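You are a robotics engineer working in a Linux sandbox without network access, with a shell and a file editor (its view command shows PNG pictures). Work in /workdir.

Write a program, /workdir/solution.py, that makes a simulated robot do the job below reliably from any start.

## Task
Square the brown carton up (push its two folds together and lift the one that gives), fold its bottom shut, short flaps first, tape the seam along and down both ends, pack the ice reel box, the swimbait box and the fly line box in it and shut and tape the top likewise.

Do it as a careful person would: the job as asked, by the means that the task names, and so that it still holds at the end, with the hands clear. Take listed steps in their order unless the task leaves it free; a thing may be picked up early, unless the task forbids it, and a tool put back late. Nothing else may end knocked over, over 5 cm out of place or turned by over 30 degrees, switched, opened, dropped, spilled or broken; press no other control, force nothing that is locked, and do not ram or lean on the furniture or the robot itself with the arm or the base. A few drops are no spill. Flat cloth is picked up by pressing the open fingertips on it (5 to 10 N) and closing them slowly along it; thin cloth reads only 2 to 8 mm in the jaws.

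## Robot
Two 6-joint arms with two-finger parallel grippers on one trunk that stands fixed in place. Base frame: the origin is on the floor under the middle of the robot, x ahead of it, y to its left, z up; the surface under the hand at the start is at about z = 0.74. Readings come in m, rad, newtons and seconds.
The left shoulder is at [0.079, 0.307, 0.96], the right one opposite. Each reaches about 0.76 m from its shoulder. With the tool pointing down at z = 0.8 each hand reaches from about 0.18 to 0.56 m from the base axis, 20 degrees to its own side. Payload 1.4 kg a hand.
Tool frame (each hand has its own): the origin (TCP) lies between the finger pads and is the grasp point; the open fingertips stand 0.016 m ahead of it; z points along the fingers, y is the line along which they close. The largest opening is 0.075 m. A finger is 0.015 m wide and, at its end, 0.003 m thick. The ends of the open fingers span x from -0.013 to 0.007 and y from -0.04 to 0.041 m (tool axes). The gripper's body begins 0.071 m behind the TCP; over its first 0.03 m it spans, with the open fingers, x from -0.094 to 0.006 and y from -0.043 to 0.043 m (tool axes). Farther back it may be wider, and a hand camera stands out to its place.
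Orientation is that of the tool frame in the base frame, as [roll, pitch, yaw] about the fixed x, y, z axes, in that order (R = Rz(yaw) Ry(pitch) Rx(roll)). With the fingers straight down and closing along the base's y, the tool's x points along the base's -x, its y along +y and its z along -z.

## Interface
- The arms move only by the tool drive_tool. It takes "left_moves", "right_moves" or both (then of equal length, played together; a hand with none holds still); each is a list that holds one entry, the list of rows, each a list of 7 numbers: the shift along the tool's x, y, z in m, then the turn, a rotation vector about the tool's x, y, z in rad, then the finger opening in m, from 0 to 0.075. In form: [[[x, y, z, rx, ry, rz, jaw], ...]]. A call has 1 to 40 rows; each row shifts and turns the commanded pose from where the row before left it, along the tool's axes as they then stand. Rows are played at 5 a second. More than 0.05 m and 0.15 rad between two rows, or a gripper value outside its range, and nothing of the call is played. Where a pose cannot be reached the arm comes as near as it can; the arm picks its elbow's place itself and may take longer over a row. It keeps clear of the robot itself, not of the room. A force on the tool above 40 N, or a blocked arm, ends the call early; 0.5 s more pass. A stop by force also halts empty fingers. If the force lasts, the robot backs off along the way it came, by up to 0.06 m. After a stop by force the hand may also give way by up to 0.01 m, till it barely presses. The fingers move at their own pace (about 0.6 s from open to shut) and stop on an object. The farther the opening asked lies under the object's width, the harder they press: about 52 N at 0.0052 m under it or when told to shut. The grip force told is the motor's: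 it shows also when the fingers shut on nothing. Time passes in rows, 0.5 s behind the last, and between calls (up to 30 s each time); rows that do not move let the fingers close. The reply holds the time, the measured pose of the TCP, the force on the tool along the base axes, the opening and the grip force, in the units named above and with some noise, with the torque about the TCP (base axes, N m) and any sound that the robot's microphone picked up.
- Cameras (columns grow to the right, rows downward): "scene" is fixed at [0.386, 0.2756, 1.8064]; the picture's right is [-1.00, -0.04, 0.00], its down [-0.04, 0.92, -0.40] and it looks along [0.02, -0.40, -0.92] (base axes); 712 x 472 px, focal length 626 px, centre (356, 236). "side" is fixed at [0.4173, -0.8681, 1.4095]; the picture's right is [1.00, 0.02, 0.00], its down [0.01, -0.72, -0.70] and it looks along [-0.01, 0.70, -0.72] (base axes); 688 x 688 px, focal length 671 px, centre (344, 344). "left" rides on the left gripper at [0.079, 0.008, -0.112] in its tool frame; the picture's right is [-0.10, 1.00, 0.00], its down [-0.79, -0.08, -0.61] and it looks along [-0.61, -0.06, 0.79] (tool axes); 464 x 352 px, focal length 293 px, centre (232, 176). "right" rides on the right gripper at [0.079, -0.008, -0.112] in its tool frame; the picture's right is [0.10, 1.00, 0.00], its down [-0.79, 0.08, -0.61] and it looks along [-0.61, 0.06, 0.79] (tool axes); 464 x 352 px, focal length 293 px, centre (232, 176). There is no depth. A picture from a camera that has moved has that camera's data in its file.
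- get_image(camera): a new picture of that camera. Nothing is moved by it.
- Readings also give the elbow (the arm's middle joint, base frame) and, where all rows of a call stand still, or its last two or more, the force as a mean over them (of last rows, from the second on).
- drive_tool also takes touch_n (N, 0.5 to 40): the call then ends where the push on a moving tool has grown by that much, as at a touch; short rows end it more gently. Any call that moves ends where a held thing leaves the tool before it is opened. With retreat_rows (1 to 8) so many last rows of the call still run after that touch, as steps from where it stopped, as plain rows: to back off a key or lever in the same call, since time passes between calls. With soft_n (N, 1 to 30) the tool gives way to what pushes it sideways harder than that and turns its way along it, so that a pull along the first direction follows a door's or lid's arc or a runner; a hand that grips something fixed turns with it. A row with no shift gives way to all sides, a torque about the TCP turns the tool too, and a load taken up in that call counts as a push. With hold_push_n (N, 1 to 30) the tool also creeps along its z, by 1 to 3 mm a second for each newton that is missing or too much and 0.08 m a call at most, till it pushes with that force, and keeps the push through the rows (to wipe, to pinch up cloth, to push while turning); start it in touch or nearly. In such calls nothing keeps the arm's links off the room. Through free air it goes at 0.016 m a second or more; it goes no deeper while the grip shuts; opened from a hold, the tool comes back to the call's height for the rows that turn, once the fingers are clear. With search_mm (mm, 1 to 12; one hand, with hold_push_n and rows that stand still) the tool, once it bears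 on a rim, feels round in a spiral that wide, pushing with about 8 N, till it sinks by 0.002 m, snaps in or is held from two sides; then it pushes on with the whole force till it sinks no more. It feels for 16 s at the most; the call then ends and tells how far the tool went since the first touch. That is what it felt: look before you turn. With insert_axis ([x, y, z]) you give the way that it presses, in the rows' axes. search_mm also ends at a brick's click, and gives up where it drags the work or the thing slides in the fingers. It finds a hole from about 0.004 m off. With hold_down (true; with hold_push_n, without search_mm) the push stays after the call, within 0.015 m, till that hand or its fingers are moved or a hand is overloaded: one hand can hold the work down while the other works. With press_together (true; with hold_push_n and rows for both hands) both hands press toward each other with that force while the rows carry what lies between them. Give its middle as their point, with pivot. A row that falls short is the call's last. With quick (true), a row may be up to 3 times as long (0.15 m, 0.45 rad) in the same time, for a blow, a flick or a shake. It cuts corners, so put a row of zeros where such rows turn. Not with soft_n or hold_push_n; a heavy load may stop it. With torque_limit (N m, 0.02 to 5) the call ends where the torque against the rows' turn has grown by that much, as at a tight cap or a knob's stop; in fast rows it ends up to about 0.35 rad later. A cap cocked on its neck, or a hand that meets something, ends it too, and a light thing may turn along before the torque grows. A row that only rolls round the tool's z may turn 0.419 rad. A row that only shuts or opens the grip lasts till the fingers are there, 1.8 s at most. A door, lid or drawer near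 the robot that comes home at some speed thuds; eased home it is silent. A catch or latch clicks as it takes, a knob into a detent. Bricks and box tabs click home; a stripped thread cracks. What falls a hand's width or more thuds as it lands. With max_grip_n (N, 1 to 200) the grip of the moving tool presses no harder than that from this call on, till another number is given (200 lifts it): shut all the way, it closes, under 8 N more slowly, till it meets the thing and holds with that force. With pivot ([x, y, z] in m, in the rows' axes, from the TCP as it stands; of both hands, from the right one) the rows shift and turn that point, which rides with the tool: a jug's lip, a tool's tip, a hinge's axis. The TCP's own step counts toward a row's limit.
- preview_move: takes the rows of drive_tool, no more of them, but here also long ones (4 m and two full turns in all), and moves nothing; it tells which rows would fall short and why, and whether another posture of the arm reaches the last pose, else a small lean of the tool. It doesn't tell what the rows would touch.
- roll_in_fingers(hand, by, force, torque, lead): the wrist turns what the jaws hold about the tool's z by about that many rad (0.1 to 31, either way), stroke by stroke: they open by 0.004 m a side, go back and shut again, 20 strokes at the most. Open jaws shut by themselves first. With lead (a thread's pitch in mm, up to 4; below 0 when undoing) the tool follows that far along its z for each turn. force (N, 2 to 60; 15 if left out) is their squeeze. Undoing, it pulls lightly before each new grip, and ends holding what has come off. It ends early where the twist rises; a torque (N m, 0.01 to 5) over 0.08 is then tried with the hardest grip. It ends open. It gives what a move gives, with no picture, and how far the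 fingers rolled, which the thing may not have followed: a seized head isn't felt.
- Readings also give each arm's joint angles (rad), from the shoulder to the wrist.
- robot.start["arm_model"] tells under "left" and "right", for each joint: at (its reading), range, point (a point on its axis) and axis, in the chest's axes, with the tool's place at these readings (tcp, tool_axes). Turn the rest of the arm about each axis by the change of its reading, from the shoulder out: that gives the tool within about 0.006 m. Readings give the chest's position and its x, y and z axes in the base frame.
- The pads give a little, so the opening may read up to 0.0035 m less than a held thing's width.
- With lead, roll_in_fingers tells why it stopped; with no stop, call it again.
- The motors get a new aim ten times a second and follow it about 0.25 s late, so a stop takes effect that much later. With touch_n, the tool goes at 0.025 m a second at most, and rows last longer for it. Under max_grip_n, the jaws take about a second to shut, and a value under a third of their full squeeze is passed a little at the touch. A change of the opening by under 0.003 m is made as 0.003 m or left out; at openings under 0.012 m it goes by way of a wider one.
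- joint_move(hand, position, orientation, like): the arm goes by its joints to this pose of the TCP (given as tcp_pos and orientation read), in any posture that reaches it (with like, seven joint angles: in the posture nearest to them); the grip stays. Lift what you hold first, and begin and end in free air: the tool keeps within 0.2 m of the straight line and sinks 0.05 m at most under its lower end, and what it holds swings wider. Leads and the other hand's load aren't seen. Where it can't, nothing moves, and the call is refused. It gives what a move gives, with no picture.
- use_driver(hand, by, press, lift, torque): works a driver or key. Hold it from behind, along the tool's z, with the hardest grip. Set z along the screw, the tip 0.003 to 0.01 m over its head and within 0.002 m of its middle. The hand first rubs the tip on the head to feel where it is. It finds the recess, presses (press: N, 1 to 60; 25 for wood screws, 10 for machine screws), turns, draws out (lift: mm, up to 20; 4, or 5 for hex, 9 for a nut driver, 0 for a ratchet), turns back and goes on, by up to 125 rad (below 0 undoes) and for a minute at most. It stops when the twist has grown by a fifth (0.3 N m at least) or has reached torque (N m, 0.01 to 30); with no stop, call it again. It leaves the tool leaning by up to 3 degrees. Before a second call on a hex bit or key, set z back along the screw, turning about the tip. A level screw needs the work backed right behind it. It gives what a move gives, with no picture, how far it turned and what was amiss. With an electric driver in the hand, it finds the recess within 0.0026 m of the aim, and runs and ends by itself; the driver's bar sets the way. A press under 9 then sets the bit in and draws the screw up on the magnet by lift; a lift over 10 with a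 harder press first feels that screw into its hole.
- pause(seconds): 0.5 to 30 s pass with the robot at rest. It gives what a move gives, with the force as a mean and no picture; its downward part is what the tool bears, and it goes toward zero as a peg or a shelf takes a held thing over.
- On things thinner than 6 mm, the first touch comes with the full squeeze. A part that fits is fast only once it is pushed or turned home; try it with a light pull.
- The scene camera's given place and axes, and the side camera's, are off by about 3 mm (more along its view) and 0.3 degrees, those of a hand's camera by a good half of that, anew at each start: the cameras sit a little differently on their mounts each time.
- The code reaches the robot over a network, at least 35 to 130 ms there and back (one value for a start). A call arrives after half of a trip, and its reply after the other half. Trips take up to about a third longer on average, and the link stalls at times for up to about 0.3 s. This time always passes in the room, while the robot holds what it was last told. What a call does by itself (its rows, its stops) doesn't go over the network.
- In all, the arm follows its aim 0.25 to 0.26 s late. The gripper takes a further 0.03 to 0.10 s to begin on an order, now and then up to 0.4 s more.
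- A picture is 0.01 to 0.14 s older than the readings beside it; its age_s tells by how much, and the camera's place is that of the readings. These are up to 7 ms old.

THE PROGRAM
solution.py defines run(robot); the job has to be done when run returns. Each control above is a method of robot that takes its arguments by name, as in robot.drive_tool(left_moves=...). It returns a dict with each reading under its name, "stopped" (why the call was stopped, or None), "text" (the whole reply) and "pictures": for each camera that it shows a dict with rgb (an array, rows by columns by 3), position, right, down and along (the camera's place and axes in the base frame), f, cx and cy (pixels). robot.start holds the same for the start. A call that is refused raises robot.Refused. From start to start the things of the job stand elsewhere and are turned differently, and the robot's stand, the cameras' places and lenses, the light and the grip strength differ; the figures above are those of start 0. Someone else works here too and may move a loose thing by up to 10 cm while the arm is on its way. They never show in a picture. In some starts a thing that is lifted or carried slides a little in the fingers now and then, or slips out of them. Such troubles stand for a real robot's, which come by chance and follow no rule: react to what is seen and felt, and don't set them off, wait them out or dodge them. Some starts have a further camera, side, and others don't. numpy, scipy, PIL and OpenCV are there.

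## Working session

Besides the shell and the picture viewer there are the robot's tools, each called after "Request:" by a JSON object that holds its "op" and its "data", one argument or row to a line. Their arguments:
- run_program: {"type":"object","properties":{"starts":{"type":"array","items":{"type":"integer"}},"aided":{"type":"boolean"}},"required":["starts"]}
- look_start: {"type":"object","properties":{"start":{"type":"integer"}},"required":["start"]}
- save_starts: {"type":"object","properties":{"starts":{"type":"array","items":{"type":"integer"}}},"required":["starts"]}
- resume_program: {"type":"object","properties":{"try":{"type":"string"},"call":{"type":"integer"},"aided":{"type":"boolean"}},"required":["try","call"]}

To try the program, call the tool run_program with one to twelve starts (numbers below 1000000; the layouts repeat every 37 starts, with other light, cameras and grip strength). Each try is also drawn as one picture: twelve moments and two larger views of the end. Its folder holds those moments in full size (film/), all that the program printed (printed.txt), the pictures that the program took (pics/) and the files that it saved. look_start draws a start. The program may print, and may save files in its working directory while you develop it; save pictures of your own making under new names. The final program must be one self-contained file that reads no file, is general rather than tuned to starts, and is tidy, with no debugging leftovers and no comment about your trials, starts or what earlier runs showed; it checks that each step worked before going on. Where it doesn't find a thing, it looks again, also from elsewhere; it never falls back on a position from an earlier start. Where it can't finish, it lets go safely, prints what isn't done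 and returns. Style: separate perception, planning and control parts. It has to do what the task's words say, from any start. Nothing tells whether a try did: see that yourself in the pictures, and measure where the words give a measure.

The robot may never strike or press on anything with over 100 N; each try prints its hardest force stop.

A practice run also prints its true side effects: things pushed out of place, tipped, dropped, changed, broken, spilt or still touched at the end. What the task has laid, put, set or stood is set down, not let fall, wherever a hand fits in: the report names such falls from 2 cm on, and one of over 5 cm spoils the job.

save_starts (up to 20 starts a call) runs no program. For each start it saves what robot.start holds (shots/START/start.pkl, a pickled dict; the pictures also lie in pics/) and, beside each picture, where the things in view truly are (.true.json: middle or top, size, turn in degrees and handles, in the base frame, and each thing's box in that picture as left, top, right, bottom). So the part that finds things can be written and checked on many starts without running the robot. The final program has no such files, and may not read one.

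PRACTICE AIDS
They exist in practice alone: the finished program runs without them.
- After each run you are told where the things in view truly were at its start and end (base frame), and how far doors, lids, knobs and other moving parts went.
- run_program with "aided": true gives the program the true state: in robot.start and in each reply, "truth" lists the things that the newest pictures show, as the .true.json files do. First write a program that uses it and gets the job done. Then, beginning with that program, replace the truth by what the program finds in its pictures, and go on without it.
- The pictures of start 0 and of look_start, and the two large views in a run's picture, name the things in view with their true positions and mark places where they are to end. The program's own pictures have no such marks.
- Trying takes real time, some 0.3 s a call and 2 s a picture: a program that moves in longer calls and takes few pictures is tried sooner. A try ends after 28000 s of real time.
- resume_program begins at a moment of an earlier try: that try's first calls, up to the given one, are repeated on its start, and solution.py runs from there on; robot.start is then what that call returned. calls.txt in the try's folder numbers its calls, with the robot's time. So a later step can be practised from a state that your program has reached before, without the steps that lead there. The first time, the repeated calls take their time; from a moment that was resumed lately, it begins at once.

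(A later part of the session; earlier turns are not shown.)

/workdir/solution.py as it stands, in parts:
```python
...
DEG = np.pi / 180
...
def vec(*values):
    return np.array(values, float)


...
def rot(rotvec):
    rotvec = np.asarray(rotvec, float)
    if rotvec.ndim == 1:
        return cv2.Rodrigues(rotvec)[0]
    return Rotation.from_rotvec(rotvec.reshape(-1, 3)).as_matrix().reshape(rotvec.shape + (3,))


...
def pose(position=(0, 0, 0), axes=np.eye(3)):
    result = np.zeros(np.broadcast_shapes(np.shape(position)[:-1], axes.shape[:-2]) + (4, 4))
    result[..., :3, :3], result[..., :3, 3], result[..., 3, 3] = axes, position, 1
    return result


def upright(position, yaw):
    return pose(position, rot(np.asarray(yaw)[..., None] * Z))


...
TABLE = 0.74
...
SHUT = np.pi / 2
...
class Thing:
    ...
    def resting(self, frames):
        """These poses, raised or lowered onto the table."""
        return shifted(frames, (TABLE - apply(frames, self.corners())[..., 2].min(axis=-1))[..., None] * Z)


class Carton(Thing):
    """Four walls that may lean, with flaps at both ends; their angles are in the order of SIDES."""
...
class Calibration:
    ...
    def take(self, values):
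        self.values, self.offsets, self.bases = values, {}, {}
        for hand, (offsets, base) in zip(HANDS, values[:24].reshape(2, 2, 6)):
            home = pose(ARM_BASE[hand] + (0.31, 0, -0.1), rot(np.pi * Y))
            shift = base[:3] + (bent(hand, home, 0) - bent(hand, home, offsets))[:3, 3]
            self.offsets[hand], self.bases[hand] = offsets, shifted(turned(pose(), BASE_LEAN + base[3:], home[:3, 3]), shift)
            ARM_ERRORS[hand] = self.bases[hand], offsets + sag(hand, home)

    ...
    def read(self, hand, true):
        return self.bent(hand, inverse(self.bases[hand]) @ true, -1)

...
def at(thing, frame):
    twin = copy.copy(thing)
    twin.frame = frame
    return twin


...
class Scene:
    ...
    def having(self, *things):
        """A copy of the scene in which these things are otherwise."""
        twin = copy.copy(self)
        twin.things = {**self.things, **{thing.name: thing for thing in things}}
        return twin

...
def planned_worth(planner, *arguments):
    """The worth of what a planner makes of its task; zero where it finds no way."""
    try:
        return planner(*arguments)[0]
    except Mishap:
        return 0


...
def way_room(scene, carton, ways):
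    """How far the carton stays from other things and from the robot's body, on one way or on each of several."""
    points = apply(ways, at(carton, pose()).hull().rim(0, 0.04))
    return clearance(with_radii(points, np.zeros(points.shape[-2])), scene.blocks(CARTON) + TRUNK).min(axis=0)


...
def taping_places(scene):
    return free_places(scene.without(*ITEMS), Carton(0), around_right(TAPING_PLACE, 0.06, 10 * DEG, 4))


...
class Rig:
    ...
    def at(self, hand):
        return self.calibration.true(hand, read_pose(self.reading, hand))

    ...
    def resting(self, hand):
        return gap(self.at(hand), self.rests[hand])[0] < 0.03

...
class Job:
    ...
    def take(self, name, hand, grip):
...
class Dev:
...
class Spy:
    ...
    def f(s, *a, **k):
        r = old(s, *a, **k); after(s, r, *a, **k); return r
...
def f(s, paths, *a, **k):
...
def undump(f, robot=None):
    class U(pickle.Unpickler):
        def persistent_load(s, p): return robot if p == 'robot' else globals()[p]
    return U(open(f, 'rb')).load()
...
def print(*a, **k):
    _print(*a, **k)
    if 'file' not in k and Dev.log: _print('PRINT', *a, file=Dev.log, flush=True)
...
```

View /workdir/v/a.jpg

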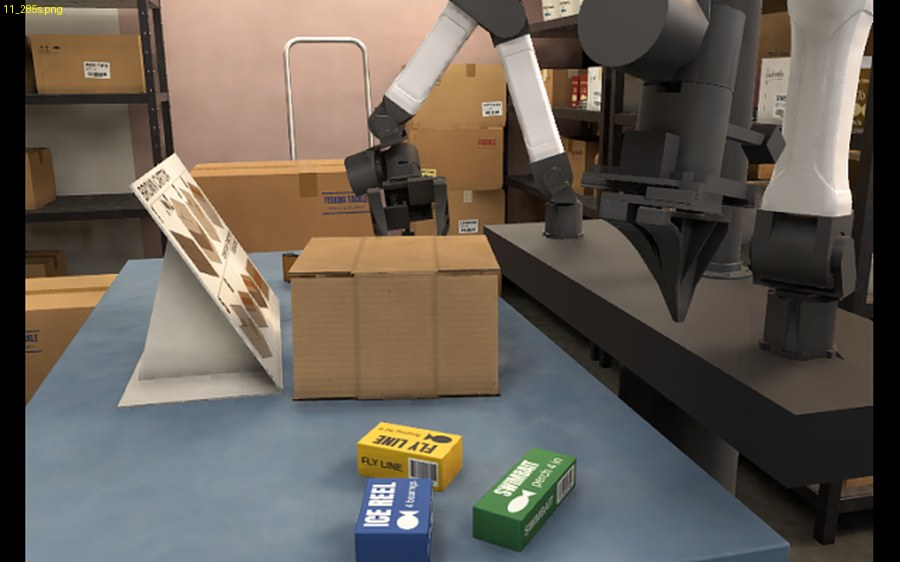

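```bash
cd /workdir; cat > /tmp/a.py <<'E'
exec(open('/workdir/solution.py').read()); Dev.log=open('/dev/null','w')
job=undump('/workdir/runs/092_start50/state_4.pkl')[0]; job.rig.calibration.take(job.rig.calibration.values)
s=job.scene
tp=taping_places(s)
import time
for yaw in (-95,-102,-110,-118,-126):
  for y in (-0.02,-0.06,-0.10,-0.14):
    o=f'{yaw} {y:5.2f} '
    for x in (0.34,0.355,0.37,0.385,0.40):
        c=Carton(0); f=c.resting(upright(vec(x,y,TABLE),yaw*DEG)@pose(axes=rot(SHUT*X))); c=at(c,f)
        r=way_room(s,c,f[None])
        w=planned_worth(plan_stand_up,s.having(c),tp) if r>0 else -1
        o+=f' {w:5.2f}({1000*r:3.0f})'
    print(o,flush=True)
E
time python3 /tmp/a.py; grep -n "===== 4" -A22 runs/090_start13/log.txt | cut -c1-220 | grep -v "fit\|LOC [tifs]"
```

```text
-95 -0.02   0.00( 44)  0.00( 52)  0.00( 38)  0.00( 23)  0.00( 10)
-95 -0.06   0.00( 44)  0.00( 49)  0.00( 34)  0.00( 20)  0.00(  7)
-95 -0.10   0.00( 44)  0.00( 45)  0.00( 30)  0.00( 16)  0.00(  4)
-95 -0.14   0.00( 44)  0.00( 44)  0.00( 29)  0.00( 14)  0.00(  1)
-102 -0.02   0.00( 32)  0.00( 47)  0.00( 34)  0.00( 19)  0.13(  5)
-102 -0.06   0.00( 32)  0.00( 41)  0.00( 26)  0.00( 12) -1.00( -2)
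-102 -0.10   0.00( 32)  0.00( 33)  0.00( 19)  0.00(  4) -1.00( -8)
-102 -0.14   0.00( 32)  0.00( 32)  0.00( 18)  0.00(  3) -1.00( -8)
-110 -0.02   0.00( 22)  0.00( 37)  0.00( 23)  0.12( 11)  0.17(  5)
-110 -0.06   0.00( 22)  0.00( 24)  0.00( 10)  0.20(  5) -1.00( -7)
-110 -0.10   0.00( 22)  0.00( 23)  0.00(  8) -1.00( -6) -1.00( -7)
-110 -0.14   0.00( 22)  0.00( 22)  0.00(  7) -1.00( -7) -1.00( -8)
-118 -0.02   0.00( 15)  0.00( 27)  0.00( 19)  0.00(  5) -1.00( -8)
-118 -0.06   0.00( 15)  0.07( 16)  0.14(  2) -1.00( -6) -1.00( -8)
-118 -0.10   0.00( 15)  0.13( 15)  0.22(  1) -1.00( -5) -1.00( -7)
-118 -0.14   0.00( 15)  0.13( 14) -1.00( -0) -1.00( -4) -1.00( -6)
-126 -0.02   0.00( 11)  0.00( 12) -1.00( -1) -1.00( -1) -1.00( -8)
-126 -0.06   0.00( 11)  0.06( 11) -1.00( -2) -1.00( -2) -1.00( -8)
-126 -0.10   0.12( 11)  0.14( 10) -1.00( -3) -1.00( -1) -1.00( -7)
-126 -0.14   0.10( 11)  0.23(  9) -1.00( -4) -1.00( -2) -1.00( -6)
110:[105 212s] ===== 4 standing the carton bottom up real=244
119-[108 220s] approach:2654>travel | r[0.259 0.067 0.917] e[-2. -2. -2.] 0.6d F[ 0. -1.  0.] g30 
121-[111 220s] LOC brown carton (0.385,-0.060,0.818,-102) ['sc', 'si', 'ri'] err[-1.9  1.5 -0.3] +0.1d lean-6.3 up[-0. -0.  0.  0.]  w83 b 0 -0 0 0 t 0 -0 0 0 @0.389,-0.053,0.742 y-102 t0
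122-[112 224s] clasp:2789 | r[0.309 0.068 0.835] e[ 0. -1.  2.] 0.3d F[ 1.  1. -1.] g30 w83 b 0 -0 0 0 t 0 -0 0 0 @0.389,-0.053,0.742 y-102 t0
123-[113 225s] fingers right 2.6mm 57.2N
124-[115 235s] pinch_carry:2802 | r[ 0.42  -0.295  1.005] e[-1. -2. -4.] 1.3d F[ 1.  0. -1.] g3 f14:bbf+2 f7:lbf-5 w92 b -5 -0 0 0 t 0 -0? 0 0 @0.470,-0.163,0.889 y111 t89
125-[116 236s] pinch_carry:2803 | r[ 0.422 -0.296  0.97 ] e[ 1. -3.  1.] 0.8d F[0. 0. 0.] g3 f14:bbf-0 f2:lbf-6 w90 b 1 -0 0 0 t 0 -0? 0 0 @0.468,-0.160,0.867 y113 t90
126-[117 238s] fingers right 29.6mm 0.1N
127-[118 240s] pinch_carry:2806 | r[ 0.345 -0.328  1.018] e[ 3. -1. -1.] 0.4d F[ 0.  1. -1.] g30 w90 b 1 -0 0 0 t 0 -0 0 0 @0.468,-0.160,0.866 y113 t90
129-[121 242s] inspect:2505>travel | r[ 0.284 -0.353  0.942] e[ 0. -2.  0.] 0.7d F[ 0.  1. -0.] g30 
131-[124 242s] LOC brown carton (0.397,-0.187,0.867,114) ['ri', 'sc', 'si'] err[-0.7  2.6  1. ] +1.2d lean-1.1 up[ 0.  1.  0. -0.]  w90 b 1 -0 0 0 t 0 -0 0? 0 @0.468,-0.160,0.866 y113 t90
132-[125 244s] pause (0.5,) w90 b 1 -0 0 0 t 0 -0 0? 0 @0.468,-0.160,0.866 y113 t90
real	1m13.310s
user	1m9.601s
sys	0m1.931s
```

```bash
cd /workdir; grep -n "=====\|PRINT" runs/092_start49/log.txt; awk '/===== 8/,/===== 9/' runs/092_start49/log.txt | grep -v "   fit\|>travel" | cut -c1-250
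```

```text
2:[1 1s] ===== 0 finding the things real=1
32:[32 70s] ===== 1 making room real=98
68:[58 114s] ===== 2 laying the carton straight real=163
77:[69 133s] ===== 3 squaring the carton up real=183
108:[90 185s] ===== 4 standing the carton bottom up real=238
132:[105 215s] ===== 5 folding the bottom's short flaps real=271
214:[183 366s] ===== 6 folding the bottom's long flaps real=431
252:[220 438s] ===== 7 taping the bottom real=505
273:PRINT trying again: the tape gun has slipped out of the fingers
379:[331 641s] ===== 8 turning the carton over real=771
403:PRINT trying again: the fly line box is not where it was
508:PRINT trying again: the arms find no way to take the carton between them
575:PRINT trying again: the arms find no way to take the carton between them
651:[581 1013s] ===== 9 packing the ice reel box real=1150
657:PRINT trying again: the brown carton is not where it was
678:PRINT trying again: the brown carton is not where it was
717:PRINT trying again: the brown carton is not where it was
765:PRINT trying again: left hand out of reach, approached as far as the arm can: row 36 (row 36: the arm would meet the other arm; short by 0.012 m and 0.035 rad)
842:PRINT trying again: the ice reel box is not where it was
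882:PRINT FAILED 9 packing the ice reel box Stuck('too many attempts have failed') achieve:2632<pack:3035<run:3243
[331 641s] ===== 8 turning the carton over real=771
[332 641s] LOC tape gun (0.470,-0.548,0.769,46) ['sc'] err[-1.3  3.4  0. ] -1.1d tilt0 (stale)
[332 641s] LOC ice reel box (0.485,0.328,0.760,-47) ['sc'] err[-0.8 -2.5  0. ] +0.2d tilt0 
[332 641s] LOC fly line box (0.665,-0.047,0.757,1) ['sc'] err[ 0.7 -0.3  0.5] +0.5d tilt0 
[332 641s] LOC swimbait box (0.440,0.252,0.755,130) ['sc'] err[-0.3  0.4  0. ] +0.0d tilt0 
[336 647s] LOC fly line box (0.664,-0.047,0.757,0) ['sc', 'le'] err[-0.4  0.1  0.5] +0.5d tilt0 
[337 653s]    MOVED fly line box [0.664, -0.047, 0.757] 0.0 -> [0.702, 0.026, 0.757] -54.0 0
[337 653s] pull:2712 | l[0.654 0.021 0.81 ] e[ 1. -2.  2.] 0.7d F[ 0. -0. -0.] g0 w88 b 90 90 90 90 t 0 -0? 2 0 @0.469,-0.118,0.866 y147 t90
[341 655s] LOC fly line box (0.663,0.063,0.757,0) ['le', 'sc'] err[-39.4  37.1   0.5] +54.5d tilt0 
[345 659s]    find fly line box 66 72 0.92 2
[345 659s] LOC fly line box (0.703,0.024,0.757,-53) ['sc', 'le'] err[ 0.7 -1.6  0.5] +0.6d tilt0 
PRINT trying again: the fly line box is not where it was
[346 660s] withdraw:2394 | l[0.651 0.061 0.817] e[ 1. -1. -0.] 0.1d F[-3.  1.  1.] g75 | r[ 0.56  -0.283  1.016] e[ 1.  1. -1.] 0.3d F[-2. -0.  1.] g55 w88 b 90 90 90 90 t 0 -0? 2 0 @0.469,-0.118,0.866 y147 t90
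[351 670s] LOC brown carton (0.426,-0.178,0.867,-34) ['sc'] err[2.  2.4 1. ] -0.5d lean-2.2 up[90. 90. 90. 90.]  w88 b 90 90 90 90 t 0? -0? 2? 0 @0.469,-0.118,0.866 y147 t90
[359 680s] LOC brown carton (0.424,-0.178,0.867,-33) ['ri', 'le', 'sc'] err[-0.1  2.6  1. ] +0.1d lean-2.5 up[90. 90. 90. 90.]  w88 b 90 90 90 90 t 0 -0 2 0 @0.469,-0.118,0.866 y147 t90
[359 680s]    flap 3 90 -> 78
[359 680s] FLAPS (0.424,-0.178,0.867,-33) err[-0.   2.7  1. ] +0.0d lean-2.3 up[90. 90. 90. 79.]  w88 b 90 90 90 90 t 0 -0 2 0 @0.469,-0.118,0.866 y147 t90
[359 680s] LOC tape gun (0.470,-0.548,0.769,46) ['sc'] err[-1.3  3.3  0. ] -1.1d tilt0 (stale)
[359 680s] LOC ice reel box (0.485,0.328,0.760,-47) ['sc'] err[-0.8 -2.5  0. ] +0.2d tilt0 
[359 680s] LOC fly line box (0.703,0.024,0.757,-53) ['sc'] err[ 0.7 -1.6  0.5] +0.6d tilt0 
[359 680s] LOC swimbait box (0.440,0.252,0.755,130) ['sc'] err[-0.3  0.4  0. ] +0.0d tilt0 
[363 687s] LOC fly line box (0.705,0.026,0.757,-56) ['sc', 'le'] err[ 3.3 -0.1  0.5] -1.9d tilt0 
[364 693s]    MOVED fly line box [0.702, 0.026, 0.757] -54.0 -> [0.637, -0.03, 0.757] -52.0 0
[364 693s] pull:2712 | l[0.65  0.006 0.805] e[ 3.  1. -3.] 1.0d F[ 1. -1. -2.] g0 w88 b 90 90 90 90 t 0 -0 2 0 @0.469,-0.118,0.866 y147 t90
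[369 696s] LOC fly line box (0.634,-0.029,0.757,-53) ['le', 'sc'] err[-2.6  0.8  0.5] -1.0d tilt0 
[373 699s] LOC fly line box (0.635,-0.035,0.757,-52) ['sc', 'le'] err[-1.8 -4.8  0.5] -0.4d tilt0 
[374 701s] take:2684 | l[ 0.626 -0.025  0.756] e[-1. -1. -3.] 0.4d F[-2.  0. -0.] g75 w88 b 90 90 90 90 t 0 -0 2 0 @0.469,-0.118,0.866 y147 t90
[375 704s] fingers left 51.2mm 12.0N
[376 705s] take:2690 | l[ 0.627 -0.022  0.774] e[ -0.   1. -11.] 0.9d F[-1.  1. -2.] g51 held[-1.  1. -5.] w88 b 90 90 90 90 t 0 -0 2 0 @0.469,-0.118,0.866 y147 t90
[378 712s] set_down:2703 | l[0.582 0.237 0.757] e[-2. -0. -2.] 0.2d F[-4. -0.  4.] g51 H10:table-3 held[-1.  1. -4.] w88 b 90 90 90 90 t 0 -0 2 0 @0.469,-0.118,0.866 y147 t90
[379 714s] fingers left 75.0mm 0.0N
[380 715s] set_down:2707 | l[0.582 0.235 0.806] e[-3. -2. -9.] 0.5d F[-0. -1. -0.] g75 w88 b 90 90 90 90 t 0 -0 2 0 @0.469,-0.118,0.866 y147 t90
[382 715s] LOC fly line box (0.588,0.245,0.757,67) ['sc', 'le'] err[ 2.4 -2.5  0.5] -0.2d tilt0 
[388 725s] LOC brown carton (0.423,-0.179,0.867,-33) ['sc', 'le', 'ri'] err[-1.5  1.5  1. ] -0.1d lean2.5 up[0. 0. 1. 0.]  w88 b 90 90 90 90 t 0 -0 2 0 @0.469,-0.118,0.866 y147 t90
[389 732s] slide:2748 | l[0.407 0.013 0.974] e[ 1.  0. -3.] 0.3d F[-1. -0. -1.] g0 | r[ 0.389 -0.185  0.976] e[ 1. -1. -4.] 0.5d F[-1.  0. -1.] g0 w88 b 90 90 90 90 t 0 -0 2 0 @0.485,-0.103,0.866 y137 t90
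[392 732s]    find brown carton 319 395 0.81 3
[392 732s] LOC brown carton (0.428,-0.157,0.867,-43) ['sc', 'le', 'ri'] err[-2.1  0.1  1. ] -0.1d lean2.5 up[0. 0. 1. 1.]  w88 b 90 90 90 90 t 0 -0 2 0 @0.485,-0.103,0.866 y137 t90
[400 745s] LOC brown carton (0.429,-0.154,0.867,-43) ['sc', 'le', 'ri'] err[-1.8  3.7  1. ] -0.2d lean1.7 up[ 0. -0.  1.  0.]  w88 b 90 90 90 90 t 0 -0 2 0 @0.485,-0.103,0.866 y137 t90
[401 752s] slide:2748 | l[0.405 0.009 0.975] e[-0. -0. -3.] 0.7d F[-0.  0. -1.] g0 | r[ 0.402 -0.19   0.978] e[ 6. -3.  0.] 0.7d F[ 1.  0. -1.] g0 w88 b 90 90 90 90 t 0 -0 2 0 @0.485,-0.103,0.866 y137 t90
[404 752s]    find brown carton 340 408 0.83 3
[404 752s] LOC brown carton (0.430,-0.154,0.867,-43) ['sc', 'le', 'ri'] err[-0.7  2.7  1. ] -0.4d lean2.2 up[0. 0. 0. 1.]  w88 b 90 90 90 90 t 0 -0 2 0 @0.485,-0.103,0.866 y137 t90
[411 762s] LOC brown carton (0.429,-0.154,0.867,-43) ['sc', 'le', 'ri'] err[-1.7  2.9  1. ] -0.4d lean1.8 up[-0. -0.  0.  0.]  w88 b 90 90 90 90 t 0 -0 2 0 @0.485,-0.103,0.866 y137 t90
[412 769s] slide:2748 | l[0.404 0.007 0.975] e[-0.  1. -3.] 0.5d F[ 0.  0. -0.] g0 | r[ 0.388 -0.189  0.974] e[-1. -1. -3.] 0.3d F[-1. -0. -1.] g0 w88 b 90 90 90 90 t 0 -0 2 0 @0.498,-0.085,0.866 y124 t90
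[415 769s]    find brown carton 365 390 0.94 3
[415 769s] LOC brown carton (0.431,-0.124,0.867,-56) ['sc', 'le', 'ri'] err[-1.8  2.3  1. ] +0.2d lean2.1 up[ 0.  0.  0. -0.]  w88 b 90 90 90 90 t 0 -0 2 0 @0.498,-0.085,0.866 y124 t90
[420 781s] LOC brown carton (0.431,-0.123,0.867,-56) ['sc', 'le', 'ri'] err[-2.   2.3  1. ] +0.0d lean2.1 up[-0.  0.  1.  0.]  w88 b 90 90 90 90 t 0 -0 2 0 @0.498,-0.085,0.866 y124 t90
[421 786s] slide:2748 | l[ 0.432 -0.025  0.974] e[ 1.  0. -4.] 0.5d F[-1.  0. -1.] g0 | r[ 0.426 -0.221  0.973] e[-2. -1. -4.] 0.6d F[ 0.  1. -1.] g0 w88 b 90 90 90 90 t 0 -0 1 0 @0.497,-0.085,0.866 y124 t90
[424 786s]    find brown carton 336 368 0.91 3
[424 786s] LOC brown carton (0.431,-0.125,0.867,-56) ['sc', 'le', 'ri'] err[-0.3  0.3  1. ] -0.3d lean1.9 up[ 0. -0.  0.  0.]  w88 b 90 90 90 90 t 0 -0 1 0 @0.497,-0.085,0.866 y124 t90
[430 792s] LOC brown carton (0.429,-0.123,0.867,-56) ['sc', 'le', 'ri'] err[-2.8  2.   1. ] -0.4d lean2.0 up[-0.  0.  1.  0.]  w88 b 90 90 90 90 t 0 -0 1 0 @0.497,-0.085,0.866 y124 t90
[431 798s] slide:2748 | l[ 0.423 -0.024  0.978] e[-1.  0.  0.] 0.7d F[-1.  1.  0.] g0 | r[ 0.421 -0.219  0.973] e[-1. -1. -3.] 0.7d F[-1. -1. -0.] g0 w88 b 90 90 90 90 t 0 -0 1 0 @0.497,-0.085,0.866 y124 t90
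[434 798s]    find brown carton 336 370 0.91 3
[434 798s] LOC brown carton (0.431,-0.125,0.867,-56) ['sc', 'le', 'ri'] err[-0.9  0.3  1. ] -0.3d lean1.8 up[ 0. -0.  0.  0.]  w88 b 90 90 90 90 t 0 -0 1 0 @0.497,-0.085,0.866 y124 t90
[439 803s] LOC brown carton (0.430,-0.123,0.867,-56) ['sc', 'le', 'ri'] err[-1.9  2.4  1. ] -0.3d lean2.1 up[-0.  0.  0.  0.]  w88 b 90 90 90 90 t 0 -0 1 0 @0.497,-0.085,0.866 y124 t90
[440 808s] slide:2748 | l[ 0.424 -0.022  0.98 ] e[-0.  1.  2.] 0.8d F[-1.  0. -0.] g0 | r[ 0.421 -0.218  0.973] e[-1. -1. -4.] 0.7d F[0. 0. 0.] g0 w88 b 90 90 90 90 t 0 -0 1 0 @0.497,-0.085,0.866 y124 t90
[443 808s]    find brown carton 336 370 0.91 3
[443 808s] LOC brown carton (0.431,-0.125,0.867,-56) ['sc', 'le', 'ri'] err[-0.5  0.6  1. ] -0.2d lean2.0 up[ 0. -0.  0.  0.]  w88 b 90 90 90 90 t 0 -0 1 0 @0.497,-0.085,0.866 y124 t90
PRINT trying again: the arms find no way to take the carton between them
[444 811s] withdraw:2394 | l[ 0.424 -0.022  0.982] e[0. 0. 2.] 0.4d F[ 0.  0. -1.] g0 | r[ 0.422 -0.219  0.972] e[ 0. -1. -1.] 0.1d F[-1.  0.  2.] g0 w88 b 90 90 90 90 t 0 -0 1 0 @0.497,-0.085,0.866 y124 t90
[447 817s] LOC brown carton (0.432,-0.124,0.867,-57) ['sc'] err[0.4 1.  1. ] -0.7d lean1.6 up[-0. -0.  0.  0.]  w88? b 90 90 90 90 t 0? -0? 1? 0? @0.497,-0.085,0.866 y124 t90
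[452 822s] LOC brown carton (0.429,-0.125,0.867,-56) ['ri', 'sc'] err[-3.1  0.7  1. ] +0.3d lean2.3 up[-0.  0.  1.  0.]  w88 b 90 90 90 90 t 0 -0? 1 0 @0.497,-0.085,0.866 y124 t90
[452 822s] LOC tape gun (0.470,-0.548,0.769,46) ['sc'] err[-1.3  3.3  0. ] -1.1d tilt0 
[452 822s] LOC ice reel box (0.485,0.328,0.760,-47) ['sc'] err[-0.8 -2.5  0. ] +0.2d tilt0 
[452 822s] LOC fly line box (0.588,0.245,0.757,67) ['sc'] err[ 2.4 -2.5  0.5] -0.2d tilt0 
[452 822s] LOC swimbait box (0.440,0.252,0.755,130) ['sc'] err[-0.3  0.4  0. ] +0.0d tilt0 
[459 832s] LOC brown carton (0.431,-0.123,0.867,-56) ['sc', 'le', 'ri'] err[-1.1  2.6  1. ] -0.3d lean2.0 up[-0.  0.  0.  0.]  w88 b 90 90 90 90 t 0 -0 1 0 @0.497,-0.085,0.866 y124 t90
[460 838s] slide:2748 | l[0.414 0.007 0.977] e[ 0. -1. -1.] 0.3d F[-0.  0. -1.] g0 | r[ 0.401 -0.19   0.974] e[-2. -2. -3.] 1.0d F[-0. -0. -2.] g0 w88 b 90 90 90 90 t 0 -0 2 0 @0.498,-0.085,0.866 y124 t90
[463 838s]    find brown carton 338 381 0.89 3
[463 838s] LOC brown carton (0.430,-0.123,0.867,-57) ['sc', 'le', 'ri'] err[-2.9  2.   1. ] -0.4d lean1.8 up[ 0.  0.  1. -0.]  w88 b 90 90 90 90 t 0 -0 2 0 @0.498,-0.085,0.866 y124 t90
[469 847s] LOC brown carton (0.430,-0.124,0.867,-57) ['sc', 'le', 'ri'] err[-2.4  1.1  1. ] -0.4d lean1.9 up[ 0. -0.  1.  0.]  w88 b 90 90 90 90 t 0 -0 2 0 @0.498,-0.085,0.866 y124 t90
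[470 852s] slide:2748 | l[0.417 0.01  0.975] e[ 2.  1. -3.] 0.4d F[ 1. -0. -1.] g0 | r[ 0.402 -0.19   0.976] e[ 3. -1. -2.] 0.9d F[ 0.  0. -0.] g0 w88 b 90 90 90 90 t 0 -0 1 0 @0.510,-0.078,0.866 y110 t90
[473 852s] LOC brown carton (0.435,-0.100,0.867,-71) ['sc', 'le', 'ri'] err[-2.1  0.9  1. ] -0.6d lean2.0 up[-0. -0.  0.  0.]  w88 b 90 90 90 90 t 0 -0 1 0 @0.510,-0.078,0.866 y110 t90
[478 861s] LOC brown carton (0.434,-0.100,0.867,-70) ['sc', 'le', 'ri'] err[-2.4  1.   1. ] -0.4d lean2.3 up[-0.  0.  1.  0.]  w88 b 90 90 90 90 t 0 -0 1 0 @0.510,-0.078,0.866 y110 t90
[479 866s] slide:2748 | l[0.437 0.009 0.975] e[-0. -1. -2.] 0.5d F[-0.  1. -1.] g0 | r[ 0.426 -0.191  0.972] e[ 4. -0. -4.] 0.8d F[ 0.  0. -2.] g0 w88 b 90 90 90 90 t 0 -0 1 0 @0.510,-0.078,0.866 y110 t90
[482 866s] LOC brown carton (0.434,-0.100,0.867,-70) ['sc', 'le', 'ri'] err[-2.6  1.3  1. ] -0.2d lean2.3 up[-0.  0.  0.  0.]  w88 b 90 90 90 90 t 0 -0 1 0 @0.510,-0.078,0.866 y110 t90
[488 878s] LOC brown carton (0.434,-0.099,0.867,-70) ['sc', 'le', 'ri'] err[-2.6  1.8  1. ] -0.3d lean2.2 up[-0.  0.  1.  0.]  w88 b 90 90 90 90 t 0 -0 1 0 @0.510,-0.078,0.866 y110 t90
[489 883s] slide:2748 | l[ 0.441 -0.007  0.975] e[ 2. -3. -3.] 0.2d F[ 1. -0. -1.] g0 | r[ 0.447 -0.199  0.971] e[-3. -0. -5.] 0.5d F[-1.  1. -1.] g0 w88 b 90 90 90 90 t 0 -0 1 0 @0.509,-0.079,0.866 y110 t90
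[492 883s] LOC brown carton (0.434,-0.101,0.867,-71) ['sc', 'le', 'ri'] err[-1.3  0.7  1. ] -0.5d lean2.2 up[-0.  0.  0.  0.]  w88 b 90 90 90 90 t 0 -0 1 0 @0.509,-0.079,0.866 y110 t90
[497 887s] LOC brown carton (0.433,-0.100,0.867,-71) ['sc', 'le', 'ri'] err[-2.2  2.2  1. ] -0.5d lean2.2 up[-0.  0.  1.  0.]  w88 b 90 90 90 90 t 0 -0 1 0 @0.509,-0.079,0.866 y110 t90
[498 892s] slide:2748 | l[ 0.438 -0.006  0.977] e[ 1. -3. -1.] 0.4d F[ 1. -0.  0.] g0 | r[ 0.448 -0.196  0.972] e[ 0.  1. -4.] 0.4d F[-1.  1. -1.] g0 w88 b 90 90 90 90 t 0 -0 1 1 @0.508,-0.080,0.866 y109 t90
[501 892s] LOC brown carton (0.434,-0.101,0.867,-71) ['sc', 'le', 'ri'] err[-0.7  1.2  1. ] -0.3d lean2.2 up[-0. -0.  0.  0.]  w88 b 90 90 90 90 t 0 -0 1 1 @0.508,-0.080,0.866 y109 t90
[507 897s] LOC brown carton (0.433,-0.105,0.867,-71) ['sc', 'le', 'ri'] err[-1.5 -1.4  1. ] -0.3d lean1.4 up[ 0. -0.  0.  0.]  w88 b 90 90 90 90 t 0 -0 1 1 @0.508,-0.080,0.866 y109 t90
[508 902s] slide:2748 | l[ 0.44  -0.01   0.976] e[ 3. -2. -2.] 0.4d F[ 0.  0. -1.] g0 | r[ 0.451 -0.205  0.977] e[ 1. -3. -1.] 0.6d F[-1. -1. -1.] g0 w88 b 90 90 90 90 t 0 -0 1 1 @0.503,-0.086,0.866 y107 t90
[511 902s] LOC brown carton (0.428,-0.104,0.867,-73) ['sc', 'le', 'ri'] err[-0.8  0.7  1. ] -0.1d lean2.2 up[-0. -0.  1.  0.]  w88 b 90 90 90 90 t 0 -0? 1 1 @0.503,-0.086,0.866 y107 t90
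PRINT trying again: the arms find no way to take the carton between them
[512 903s] withdraw:2394 | l[ 0.442 -0.011  0.977] e[ 2. -1.  0.] 0.1d F[-1.  0.  1.] g0 | r[ 0.451 -0.209  0.976] e[-0. -4. -1.] 0.5d F[ 0. -0. -0.] g0 w88 b 90 90 90 90 t 0 -0? 1 1 @0.503,-0.086,0.866 y107 t90
[516 911s] LOC brown carton (0.429,-0.104,0.867,-74) ['sc'] err[0.4 0.7 1. ] -0.6d lean2.2 up[-0. -0.  1.  0.]  w88? b 90 90? 90 90 t 0? -0? 1? 1? @0.503,-0.086,0.866 y107 t90
[520 915s] LOC brown carton (0.426,-0.105,0.867,-73) ['ri', 'sc'] err[-3.   0.2  1. ] +0.1d lean2.3 up[ 0.  0.  1. -0.]  w88 b 90 90 90 90 t 0 -0? 1 1 @0.503,-0.086,0.866 y107 t90
[520 915s] LOC tape gun (0.470,-0.548,0.769,46) ['sc'] err[-1.4  3.3  0. ] -1.1d tilt0 
[520 915s] LOC ice reel box (0.485,0.328,0.760,-47) ['sc'] err[-0.8 -2.5  0. ] +0.2d tilt0 
[520 915s] LOC fly line box (0.588,0.245,0.757,67) ['sc'] err[ 2.4 -2.5  0.5] -0.2d tilt0 
[520 915s] LOC swimbait box (0.440,0.252,0.755,130) ['sc'] err[-0.3  0.4  0. ] +0.0d tilt0 
[527 924s] LOC brown carton (0.425,-0.104,0.867,-74) ['sc', 'le', 'ri'] err[-3.5  1.   1. ] -0.6d lean1.9 up[ 0. -0.  1. -0.]  w88 b 90 90 90 90 t 0 -0 1 1 @0.503,-0.086,0.866 y107 t90
[528 929s] slide:2748 | l[0.423 0.011 0.98 ] e[ 2. -1.  2.] 0.8d F[ 0.  0. -0.] g0 | r[ 0.406 -0.189  0.975] e[-1.  1. -2.] 0.6d F[ 0. -1. -0.] g0 w88 b 90 90 90 90 t 0 -0 1 1 @0.503,-0.086,0.866 y107 t90
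[531 929s] LOC brown carton (0.425,-0.106,0.867,-74) ['sc', 'le', 'ri'] err[-3.8 -0.8  1. ] -0.6d lean1.9 up[ 0. -0.  1.  0.]  w88 b 90 90 90 90 t 0 -0 1 1 @0.503,-0.086,0.866 y107 t90
[537 934s] LOC brown carton (0.425,-0.105,0.867,-74) ['sc', 'le', 'ri'] err[-3.4 -0.1  1. ] -0.8d lean1.9 up[ 0. -0.  1.  0.]  w88 b 90 90 90 90 t 0 -0 1 1 @0.503,-0.086,0.866 y107 t90
[538 939s] slide:2748 | l[0.419 0.016 0.974] e[-1.  4. -4.] 1.0d F[-1. -0. -0.] g0 | r[ 0.408 -0.187  0.974] e[ 1.  2. -3.] 0.6d F[ 0.  0. -1.] g0 w88 b 90 90 90 90 t 0 -0 2 1 @0.520,-0.083,0.866 y99 t90
[541 939s] LOC brown carton (0.441,-0.090,0.867,-82) ['sc', 'le', 'ri'] err[-2.9  1.2  1. ] -0.4d lean2.2 up[ 0.  0.  1. -0.]  w88 b 90 90 90 90 t 0 -0 2 1 @0.520,-0.083,0.866 y99 t90
[546 946s] LOC brown carton (0.442,-0.091,0.867,-81) ['sc', 'le', 'ri'] err[-1.8  0.1  1. ] +0.0d lean2.4 up[ 0. -0.  1. -0.]  w88 b 90 90 90 90 t 0 -0 2 1 @0.520,-0.083,0.866 y99 t90
[547 951s] slide:2748 | l[0.452 0.003 0.974] e[-2.  2. -4.] 0.6d F[ 1. -1. -1.] g0 | r[ 0.44  -0.192  0.972] e[ 0.  2. -4.] 0.4d F[0. 0. 0.] g0 w88 b 90 90 90 90 t 0 -0 1 1 @0.518,-0.084,0.866 y98 t90
[550 951s] LOC brown carton (0.440,-0.091,0.867,-82) ['sc', 'le', 'ri'] err[-2.1  0.6  1. ] +0.0d lean2.2 up[ 0. -0.  1. -0.]  w88 b 90 90 90 90 t 0 -0? 1 1 @0.518,-0.084,0.866 y98 t90
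[557 961s]    find brown carton 217 322 0.67 3
[557 961s] LOC brown carton (0.440,-0.092,0.867,-82) ['sc', 'le', 'ri'] err[-1.6 -0.6  1. ] -0.2d lean2.3 up[-0. -0.  1. -0.]  w88 b 90 90 90 90 t 0 -0? 1 1 @0.518,-0.084,0.866 y98 t90
[559 973s] squeeze_carry:2851 | l[0.475 0.009 0.92 ] e[-1. -6. -5.] 0.7d F[ 2. -2.  0.] g75 | r[ 0.399 -0.238  0.934] e[-0. -1. -1.] 0.8d F[-0. -0. -2.] g75 w88 b 90 90 90 90 t 0 -0? 1 0 @0.423,-0.114,0.742 y67 t0
[566 978s] LOC brown carton (0.423,-0.111,0.818,-113) ['le', 'ri', 'sc'] err[-1.2  0.5 -0.3] -0.3d lean2.4 up[-0. -0. -0.  0.]  w88 b 90 90? 90 90 t 0 -0 1 0 @0.423,-0.114,0.742 y67 t0
[570 991s] LOC brown carton (0.423,-0.115,0.818,-113) ['sc', 'ri'] err[-0.5 -2.4 -0.3] -0.5d lean1.0 up[-0.  0. -0.  1.]  w88 b 90 90? 90 90 t 0 -0 1 0 @0.423,-0.114,0.742 y67 t0
[571 994s] clasp:2803 | r[0.382 0.024 0.802] e[0. 0. 2.] 0.8d F[-1.  0. -0.] g30 w88 b 90 90? 90 90 t 0 -0 1 0 @0.423,-0.114,0.742 y67 t0
[572 996s] fingers right 2.5mm 50.8N
[573 1004s] pinch_carry:2816 | r[0.486 0.008 0.942] e[-1. -4.  3.] 1.4d F[ 1.  1. -1.] g2 f6:rtf-3 w88 b 90 90? 90 90 t 0 -5 1 0 @0.454,0.127,0.838 y-44 t90
[574 1006s] pinch_carry:2817 | r[0.488 0.009 0.902] e[-0. -3.  2.] 1.2d F[-0.  0. -0.] g2 f0:rtf-4 w88 b 90 90? 90 90 t 0 -4 1 0 @0.454,0.129,0.802 y-44 t90
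[575 1007s] fingers right 29.5mm 0.2N
[576 1008s] pinch_carry:2820 | r[ 0.438 -0.044  0.966] e[1. 2. 3.] 1.2d F[ 1.  2. -1.] g30 w88 b 90 90? 90 90 t 0 0 1 0 @0.455,0.128,0.792 y-44 t90
[580 1011s]    find brown carton 39 209 0.19 2
[580 1011s] LOC brown carton (0.393,0.068,0.807,132) ['le', 'sc'] err[-5.9 -7.5 14.6] -4.7d lean1.5 up[ 0. -0.  0.  0.]  w88 b 90 90 90 90 t 0 0 1 0 @0.455,0.128,0.792 y-44 t90
[581 1013s] pause (0.5,) w88 b 90 90 90 90 t 0 0 1 0 @0.455,0.128,0.792 y-44 t90
[581 1013s] ===== 9 packing the ice reel box real=1150
```

```bash
cd /workdir; cat src/43_plan_flat.py; grep -h "slide:" runs/09[012]_start*/log.txt | grep -v " w2 " | wc -l;  grep -c "slide:.* b 90" runs/08[789]_start*/log.txt runs/09[012]_start*/log.txt | grep -v ":0"
```

```text
# ----------------------------------------------------------------------------------------------
# Planning: sliding the flat carton and squaring it up. A place is the middle of the wall that it lies on
# ----------------------------------------------------------------------------------------------

FOLD, SHORT_WALL = INSIDE[0] / 2, INSIDE[1]
FLAT_MIDDLE, FLAT_SIZE = pose((SHORT_WALL / 2, 0, 0.006)), (0.372, 0.255, 0.012)
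PAD_EDGE = vec(-0.003, -OPEN / 2, 0.016)
TABLE_FRICTION = 0.38
NOTCH, OVERBENT = 0.008, 136.5 * DEG


def flat_room(scene, places):
    """How far a flat carton at these places is from other things, and its walls from the table's edge."""
    rim = Block(FLAT_MIDDLE, FLAT_SIZE).rim(0, 0.03)
    points = apply(places, rim[rim[:, 2] > 0.006])
    room = clearance(with_radii(points, np.zeros(points.shape[-2])), scene.blocks(CARTON))
    walls = apply(places, np.column_stack(grid((-FOLD, FOLD + SHORT_WALL), (-0.02, 0.02), [0])))
    return room, scene.inland(walls).min(axis=-1)


def lowest_tip(axes):
    return TIP - np.clip(5 * axes[..., 2, :], -1, 1) * (0.008, 0.002, 0)


def pressed_along(hand, axes, spots, push):
    """A stroke in which the fingertips come down on something, slide it through these spots and let go."""
    pulls = TABLE_FRICTION * push * unit(np.gradient(spots, axis=0) + 1e-9) - push * Z
    spots = np.vstack([spots[0] + 0.03 * Z, spots[0], spots[0], spots, spots[-1], spots[-1], spots[-1] + 0.03 * Z])
    forces = np.vstack([np.zeros((2, 3)), -push * Z, pulls, -push * Z, np.zeros((2, 3))])
    return Stroke(hand, placed(lowest_tip(axes), axes, spots), forces)


def plan_slide(scene, goal):
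    """Strokes in which both hands press on top of the carton and slide it toward a pose; and how far it gets."""
    carton, axes, plans = scene.carton, attitudes(range(0, 46, 15), 30), []
    axes, hull, flat = axes[np.abs(axes[:, 2, 0]) < 0.45], carton.hull(), carton.is_flat()
    height = 0.009 if flat else hull.corners()[:, 2].max() - TABLE
    for share, order in itertools.product((1, 0.6, 0.35), (HANDS, HANDS[::-1])):
        way = between(carton.frame, goal, np.linspace(0, share, 9))
        pick, inset = grid(np.arange(len(axes)), vec(0, 0.2))
        trailing = -0.15 * height * unit(way[-1, :3, 3] - way[0, :3, 3] + 1e-9) @ way[0, :3, :3] * (0, 1, 1)
        spots, tools, scores = {}, {}, {}
        for hand, end in zip(order, (-1, 1)):
            spots[hand] = apply(way, end * (0.8 - inset[:, None]) * hull.half[0] * X + trailing)
            spots[hand][..., 2] = TABLE + height
            tools[hand] = placed(TIP, axes[pick], spots[hand][::4])
            scores[hand] = worth(hand, np.concatenate([tools[hand], shifted(tools[hand][::2], 0.03 * Z)]), 0,
                                 scene.blocks(CARTON)) - inset / 5
            palms = arm_balls(hand, shifted(tools[hand][0], -height * Z), 0)[:, PALM.start:]
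            scores[hand] = np.minimum(scores[hand], PER_METRE * clearance(palms, [TABLE_BLOCK]) - 0.08)
        try:
            chosen, score = best_pair(tools, scores, dict.fromkeys(HANDS, 0), "slide the carton")
        except Mishap:
            continue
        strokes = [pressed_along(hand, axes[pick[chosen[hand]]], spots[hand][:, chosen[hand]], 9 if flat else 5)
                   for hand in HANDS]
        plans.append((min(score, 0.2) + 0.15 * share, strokes, way[-1]))
        if score > 0.15:
            break
    if not plans:
        raise NoWay("the arms find no way to slide the carton")
    return max(plans, key=lambda plan: plan[0])[1:]


class Squaring:
    """The left hand props one fold; a pad of the open right hand pushes the other fold and swings it up and over."""

    def __init__(self, place, opened):
        self.place, self.opened = place, opened
        self.levels = dict.fromkeys(HANDS, 0.0)

    def prop(self, back, height):
        axes = tool_axes(swung(-Z, X, 35 * DEG), -Y)
        return self.place @ placed(TIP, axes, vec(-FOLD - back, 0, self.levels["left"] + height))

    def pad(self, angle, out, up, tilt=20):
        """The pad's edge at an offset from the fold, as that stands with the walls opened by this angle."""
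        spot = FOLD * X + SHORT_WALL * swung(X, Z, angle) + vec(out, 0, self.levels["right"] + up)
        return self.place @ placed(PAD_EDGE, tool_axes(swung(-Z, -X, tilt * DEG), -Y), spot)

    def beside(self, height):
        """Both hands a little outside the folds of the flat carton."""
        return {"left": self.prop(0.02, height), "right": self.pad(0, 0.018, height)}

    def lift(self):
        """Both hands' strokes, from beside the folds till the walls stand upright. All slack is taken up first."""
        angles = vec(0, 0, 0, 6, 10, 15, 22, 30, 40, 50, 60, 70, 80, 90) * DEG
        angles = np.maximum(angles, self.opened)
        squeeze = np.interp(angles / DEG, (6, 10, 15, 22, 30, 50), (26, 14, 6, 4, 2, 0))
        squeeze *= np.append((0, 0.15), np.ones(len(angles) - 2))
        depths = np.append((0.011, 0.009), np.full(len(angles) - 2, 0.006))
        pads = [self.pad(angle, -depth, NOTCH - SHORT_WALL * np.sin(FLAT)) for angle, depth in zip(angles, depths)]
        props = [self.prop(0.02, 0.001), self.prop(0.004, 0.001)] + [self.prop(0.004, 0)] * (len(pads) + 1)
        pads = np.concatenate([[self.pad(angles[0], 0.018, NOTCH - SHORT_WALL * np.sin(FLAT))] * 3, pads])
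        squeeze = np.append(np.zeros(3), squeeze)[:, None]
        down = 8 * (np.arange(len(pads)) > 1)[:, None] * Z
        toward = unit(apply(self.place, -FOLD * X) - apply(pads, PAD_EDGE))
        return [Stroke("left", props, 0.85 * squeeze * self.place[:3, 0] - down),
                Stroke("right", pads, squeeze * toward, PAD_EDGE)]

    def steady(self):
        """The pad bears down on the upper corner, so that the carton stays put without the left hand."""
        return self.pad(88 * DEG, -0.002, BOARD - 0.016)

    def overbend(self):
        """The creases spring back, so the corner is taken far beyond upright."""
        return [self.pad(angle, -0.002, BOARD - 0.012, 8) for angle in np.linspace(93 * DEG, OVERBENT, 8)]

    def release(self):
        back = [self.pad(angle * DEG, -0.002, BOARD - 0.009, 8) for angle in (135, 120, 105, 95, 85, 75)]
        return back + [self.pad(75 * DEG, 0.01, 0.04, 8)]

    def worth(self, blocks):
        """The worth of squaring at each of a stack of places."""
        left = [self.prop(0.02, 0.004), self.prop(0.13, 0.13)]
        right = [self.pad(0, 0.018, 0.004), self.pad(SHUT, 0, 0), self.pad(OVERBENT, 0, 0, 8)]
        return worth("right", right, OPEN, blocks, score=worth("left", left, 0, blocks))


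31
runs/087_start34/log.txt:2
runs/088_start34/log.txt:1
runs/089_start18/log.txt:3
runs/089_start21/log.txt:1
runs/089_start22/log.txt:1
runs/089_start24/log.txt:1
runs/089_start25/log.txt:1
runs/089_start26/log.txt:1
runs/089_start27/log.txt:1
runs/090_start24/log.txt:1
runs/090_start30/log.txt:1
runs/090_start32/log.txt:1
runs/090_start33/log.txt:1
runs/090_start35/log.txt:1
runs/092_start39/log.txt:1
runs/092_start49/log.txt:18
runs/092_start56/log.txt:2
runs/092_start68/log.txt:1
runs/092_start69/log.txt:1
runs/092_start73/log.txt:1
```

```bash
cd /workdir; cat src/22_shapes.py
```

```text
# ----------------------------------------------------------------------------------------------
# Shapes of the things. A carton's frame lies amid its walls, x along the seam, z toward the end at work
# ----------------------------------------------------------------------------------------------

TABLE = 0.74
BOARD, FLAP = 0.0035, 0.0764
INSIDE, OUTSIDE = vec(0.22, 0.15), vec(0.227, 0.157, 0.101)
SIDES = (X, -X, Y, -Y)
SHORTS, LONGS = (0, 1), (2, 3)
SHUT = np.pi / 2
LID = 0.0524
FLAT = 2 * DEG
CARTON, GUN, LEAFLET = "brown carton", "tape gun", "leaflet"
ITEMS = {"ice reel box": ("blue", (0.085, 0.056, 0.04)),
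         "fly line box": ("yellow", (0.09, 0.052, 0.035)),
         "swimbait box": ("green", (0.125, 0.045, 0.03))}
HANDLE, ROLL, ROLLER = vec(-0.091, -0.017, 0), vec(0.036, 0.0085, 0), vec(0.1415, -0.0505, 0)
ROLLER_RADIUS, GUN_WEIGHT, GUN_WEIGHT_POINT = 0.012, 4.0, vec(0.02, 0, 0)
GUN_ON_EDGE = [rot(-SHUT * X) @ rot(-21 * DEG * Z), rot(SHUT * X) @ rot(7 * DEG * Z)]
CORNERS = np.column_stack(grid(*[[-1, 1]] * 3))


class Block:
    """A box."""

    def __init__(self, frame, size):
        self.frame, self.half = frame, np.asarray(size, float) / 2

    def corners(self):
        return apply(self.frame, CORNERS * self.half)

    def local(self, points):
        return (points - self.frame[:3, 3]) @ self.frame[:3, :3]

    def distance(self, points):
        beyond = np.abs(self.local(points)) - self.half
        outside = np.maximum(beyond, 0)
        return np.sqrt(dot(outside, outside)) + np.minimum(beyond.max(axis=-1), 0)

    def hides(self, eye, points):
        """Whether the box lies between the eye and each point."""
        start, way = self.local(eye), self.local(points) - self.local(eye) + 1e-12
        first, second = (-self.half - start) / way, (self.half - start) / way
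        enters, leaves = np.minimum(first, second).max(axis=-1), np.maximum(first, second).min(axis=-1)
        return (enters < leaves) & (enters < 1) & (leaves > 0)

    def balls(self, pitch=0.04):
        """Balls that fill the box."""
        radius = min(self.half.min(), pitch / 2)
        ticks = [np.linspace(radius - h, h - radius, int(np.ceil(2 * (h - radius) / pitch)) + 1) for h in self.half]
        points = np.column_stack(grid(*ticks))
        return np.column_stack([apply(self.frame, points), np.full(len(points), radius)])

    def rim(self, inset, pitch):
        """Points a little within the box's edges."""
        half = np.maximum(self.half - inset, 0)
        points = np.column_stack(grid(*[np.linspace(-h, h, int(np.ceil(2 * h / pitch)) + 1) for h in half]))
        return apply(self.frame, points[np.isclose(np.abs(points), half).sum(axis=1) >= 2])


def moved(frame, blocks, grown=0.0):
    return [Block(frame @ block.frame, 2 * (block.half + grown)) for block in blocks]


def disc(middle, radius, height, strips=6):
    size = 2 * radius * np.cos(np.pi / 2 / strips), 2 * radius * np.sin(np.pi / 2 / strips), height
    return [Block(upright(middle, np.pi * k / strips), size) for k in range(strips)]


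def crease(side):
    """The middle of the upper crease of the wall that faces this way."""
    return side * (np.append(INSIDE, 0) + BOARD) / 2 + Z * (0.0467 if side[0] else 0.0506)


def span(side):
    return INSIDE[1] if side[0] else INSIDE[0]


def wall(side):
    return Block(pose(crease(side) * (1, 1, 0), np.column_stack([Z, cross(side, Z), side])),
                 (2 * crease(side)[2], span(side), BOARD))


def flap(side, angle, end=1):
    """A flap of the upper (1) or lower (-1) end; its x runs out from the crease and its z faces outward."""
    out, face = swung(end * Z, -side, angle), swung(side, end * Z, angle)
    return Block(pose(crease(side) * (1, 1, end) + out * FLAP / 2, np.column_stack([out, cross(face, out), face])),
                 (FLAP, span(side) - 2 * BOARD, BOARD))


def lying(place, opened):
    """The frame of a carton that lies on a long wall at this place, whose x runs to the fold that lifts."""
    height = BOARD + INSIDE[1] / 2 * np.sin(opened)
    return place @ pose(height * Z + INSIDE[1] / 2 * np.cos(opened) * X, np.column_stack([X, Z, -Y]))


class Thing:
    """Something on the table: coloured parts to know it by, screens that may hide these, solid blocks, and a pose."""

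    screens = ()

    def __init__(self, name, parts, solids, screens=()):
        self.name, self.parts, self.solids, self.screens = name, parts, solids, screens
        self.frame = None

    def blocks(self, grown=0.0):
        return [] if self.frame is None else moved(self.frame, self.solids, grown)

    def corners(self):
        return np.vstack([block.corners() for block in self.solids])

    def load(self, grip):
        """The thing as balls in the frame of the tool that holds it so."""
        return np.vstack([block.balls(0.03) for block in moved(inverse(grip), self.solids)])

    def resting(self, frames):
        """These poses, raised or lowered onto the table."""
        return shifted(frames, (TABLE - apply(frames, self.corners())[..., 2].min(axis=-1))[..., None] * Z)


class Carton(Thing):
    """Four walls that may lean, with flaps at both ends; their angles are in the order of SIDES."""

    def __init__(self, lean=FLAT - SHUT, upper=(0, 0, 0, 0), lower=(0, 0, 0, 0), frame=None):
        self.lean, self.upper, self.lower = lean, vec(*upper), vec(*lower)
        hinge = -INSIDE[1] / 2 * Y
        skew = INSIDE[1] * (swung(Y, -X, lean) - Y)
        self.seats = [shifted(turned(pose(), lean * Z, hinge + side * INSIDE[0] / 2), -skew / 2) if side[0]
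                      else pose(skew * side[1] / 2) for side in SIDES]
        solids = [moved(seat, [wall(side), flap(side, high), flap(side, low, -1)])
                  for seat, side, high, low in zip(self.seats, SIDES, upper, lower)]
        super().__init__(CARTON, {"card": sum(solids, [])}, sum(solids, []))
        self.frame = frame

    def changed(self, **changes):
        return Carton(**{"lean": self.lean, "upper": self.upper, "lower": self.lower, "frame": self.frame, **changes})

    def folded(self, flaps, angle):
        return self.changed(upper=np.where(np.isin(range(4), flaps), angle, self.upper))

    def seat(self, index):
        """The frame in which one wall and its flaps lie as they would in a square carton."""
        return self.frame @ self.seats[index]

    def without_flap(self, index):
        return [block for k, block in enumerate(self.blocks()) if k != 3 * index + 1]

    def hull(self):
        low, high = self.corners().min(axis=0), self.corners().max(axis=0)
        return Block(self.frame @ pose((low + high) / 2), high - low)

    def place(self):
        """Where the lower wall of a lying carton is."""
        return self.frame @ inverse(lying(pose(), self.lean + SHUT))

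    def is_flat(self):
        return self.lean < 2 * FLAT - SHUT

    def stands(self):
        return self.frame[2, 2] > 0.7

    def half_turned(self):
        """The same carton, described with its x and y reversed."""
        order = [1, 0, 3, 2]
        return Carton(self.lean, self.upper[order], self.lower[order], self.frame @ pose(axes=rot(np.pi * Z)))

    def rightward(self):
        """The same carton, described with its x toward the robot's right."""
        return self.half_turned() if self.frame[1, 0] > 0 else self

    def like(self, frame):
        """The same carton, described so that it rests as at this pose and is turned least from it."""
        return min(self, self.half_turned(), key=lambda twin: gap(twin.frame, frame)[1] - 4 * twin.frame[2, :3] @ frame[2, :3])

    def other_end(self):
        """The same carton, described with the other end as the one at work."""
        order = [0, 1, 3, 2]
        return Carton(-self.lean, self.lower[order], self.upper[order], self.frame @ pose(axes=rot(np.pi * X)))


def opening_stages(place):
    """The carton lying at a place: squared up, half open and flat."""
    return [Carton(opened - SHUT, frame=lying(place, opened)) for opened in (85 * DEG, 45 * DEG, FLAT)]


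def item(name):
    colour, size = ITEMS[name]
    return Thing(name, {colour: [Block(pose(), size)]}, [Block(pose(), size)])


def tape_gun():
    """Its x runs from the handle to the nose; it lies on its steel plate, with z up."""
    handle = Block(pose(HANDLE), (0.125, 0.022, 0.032))
    nose = Block(pose((0.1215, -0.035, 0)), (0.064, 0.055, 0.058))
    return Thing(GUN, {"red": [handle] + disc(ROLL + 0.0225 * Z, 0.0375, 0.003)},
                 [handle, nose] + disc(ROLL, 0.054, 0.058, strips=3), disc(ROLL - 0.004 * Z, 0.052, 0.044, strips=3))


def leaflet():
    """A board that leans back from its lower edge, with a stand behind it."""
    up = swung(Z, X, 24 * DEG)
    board = Block(pose(0.1475 * up, np.column_stack([up, Y, cross(up, Y)])), (0.295, 0.42, 0.002))
    return Thing(LEAFLET, {"paper": [board]}, [board, Block(pose((0.145, 0, 0.1)), (0.11, 0.42, 0.2))])
```

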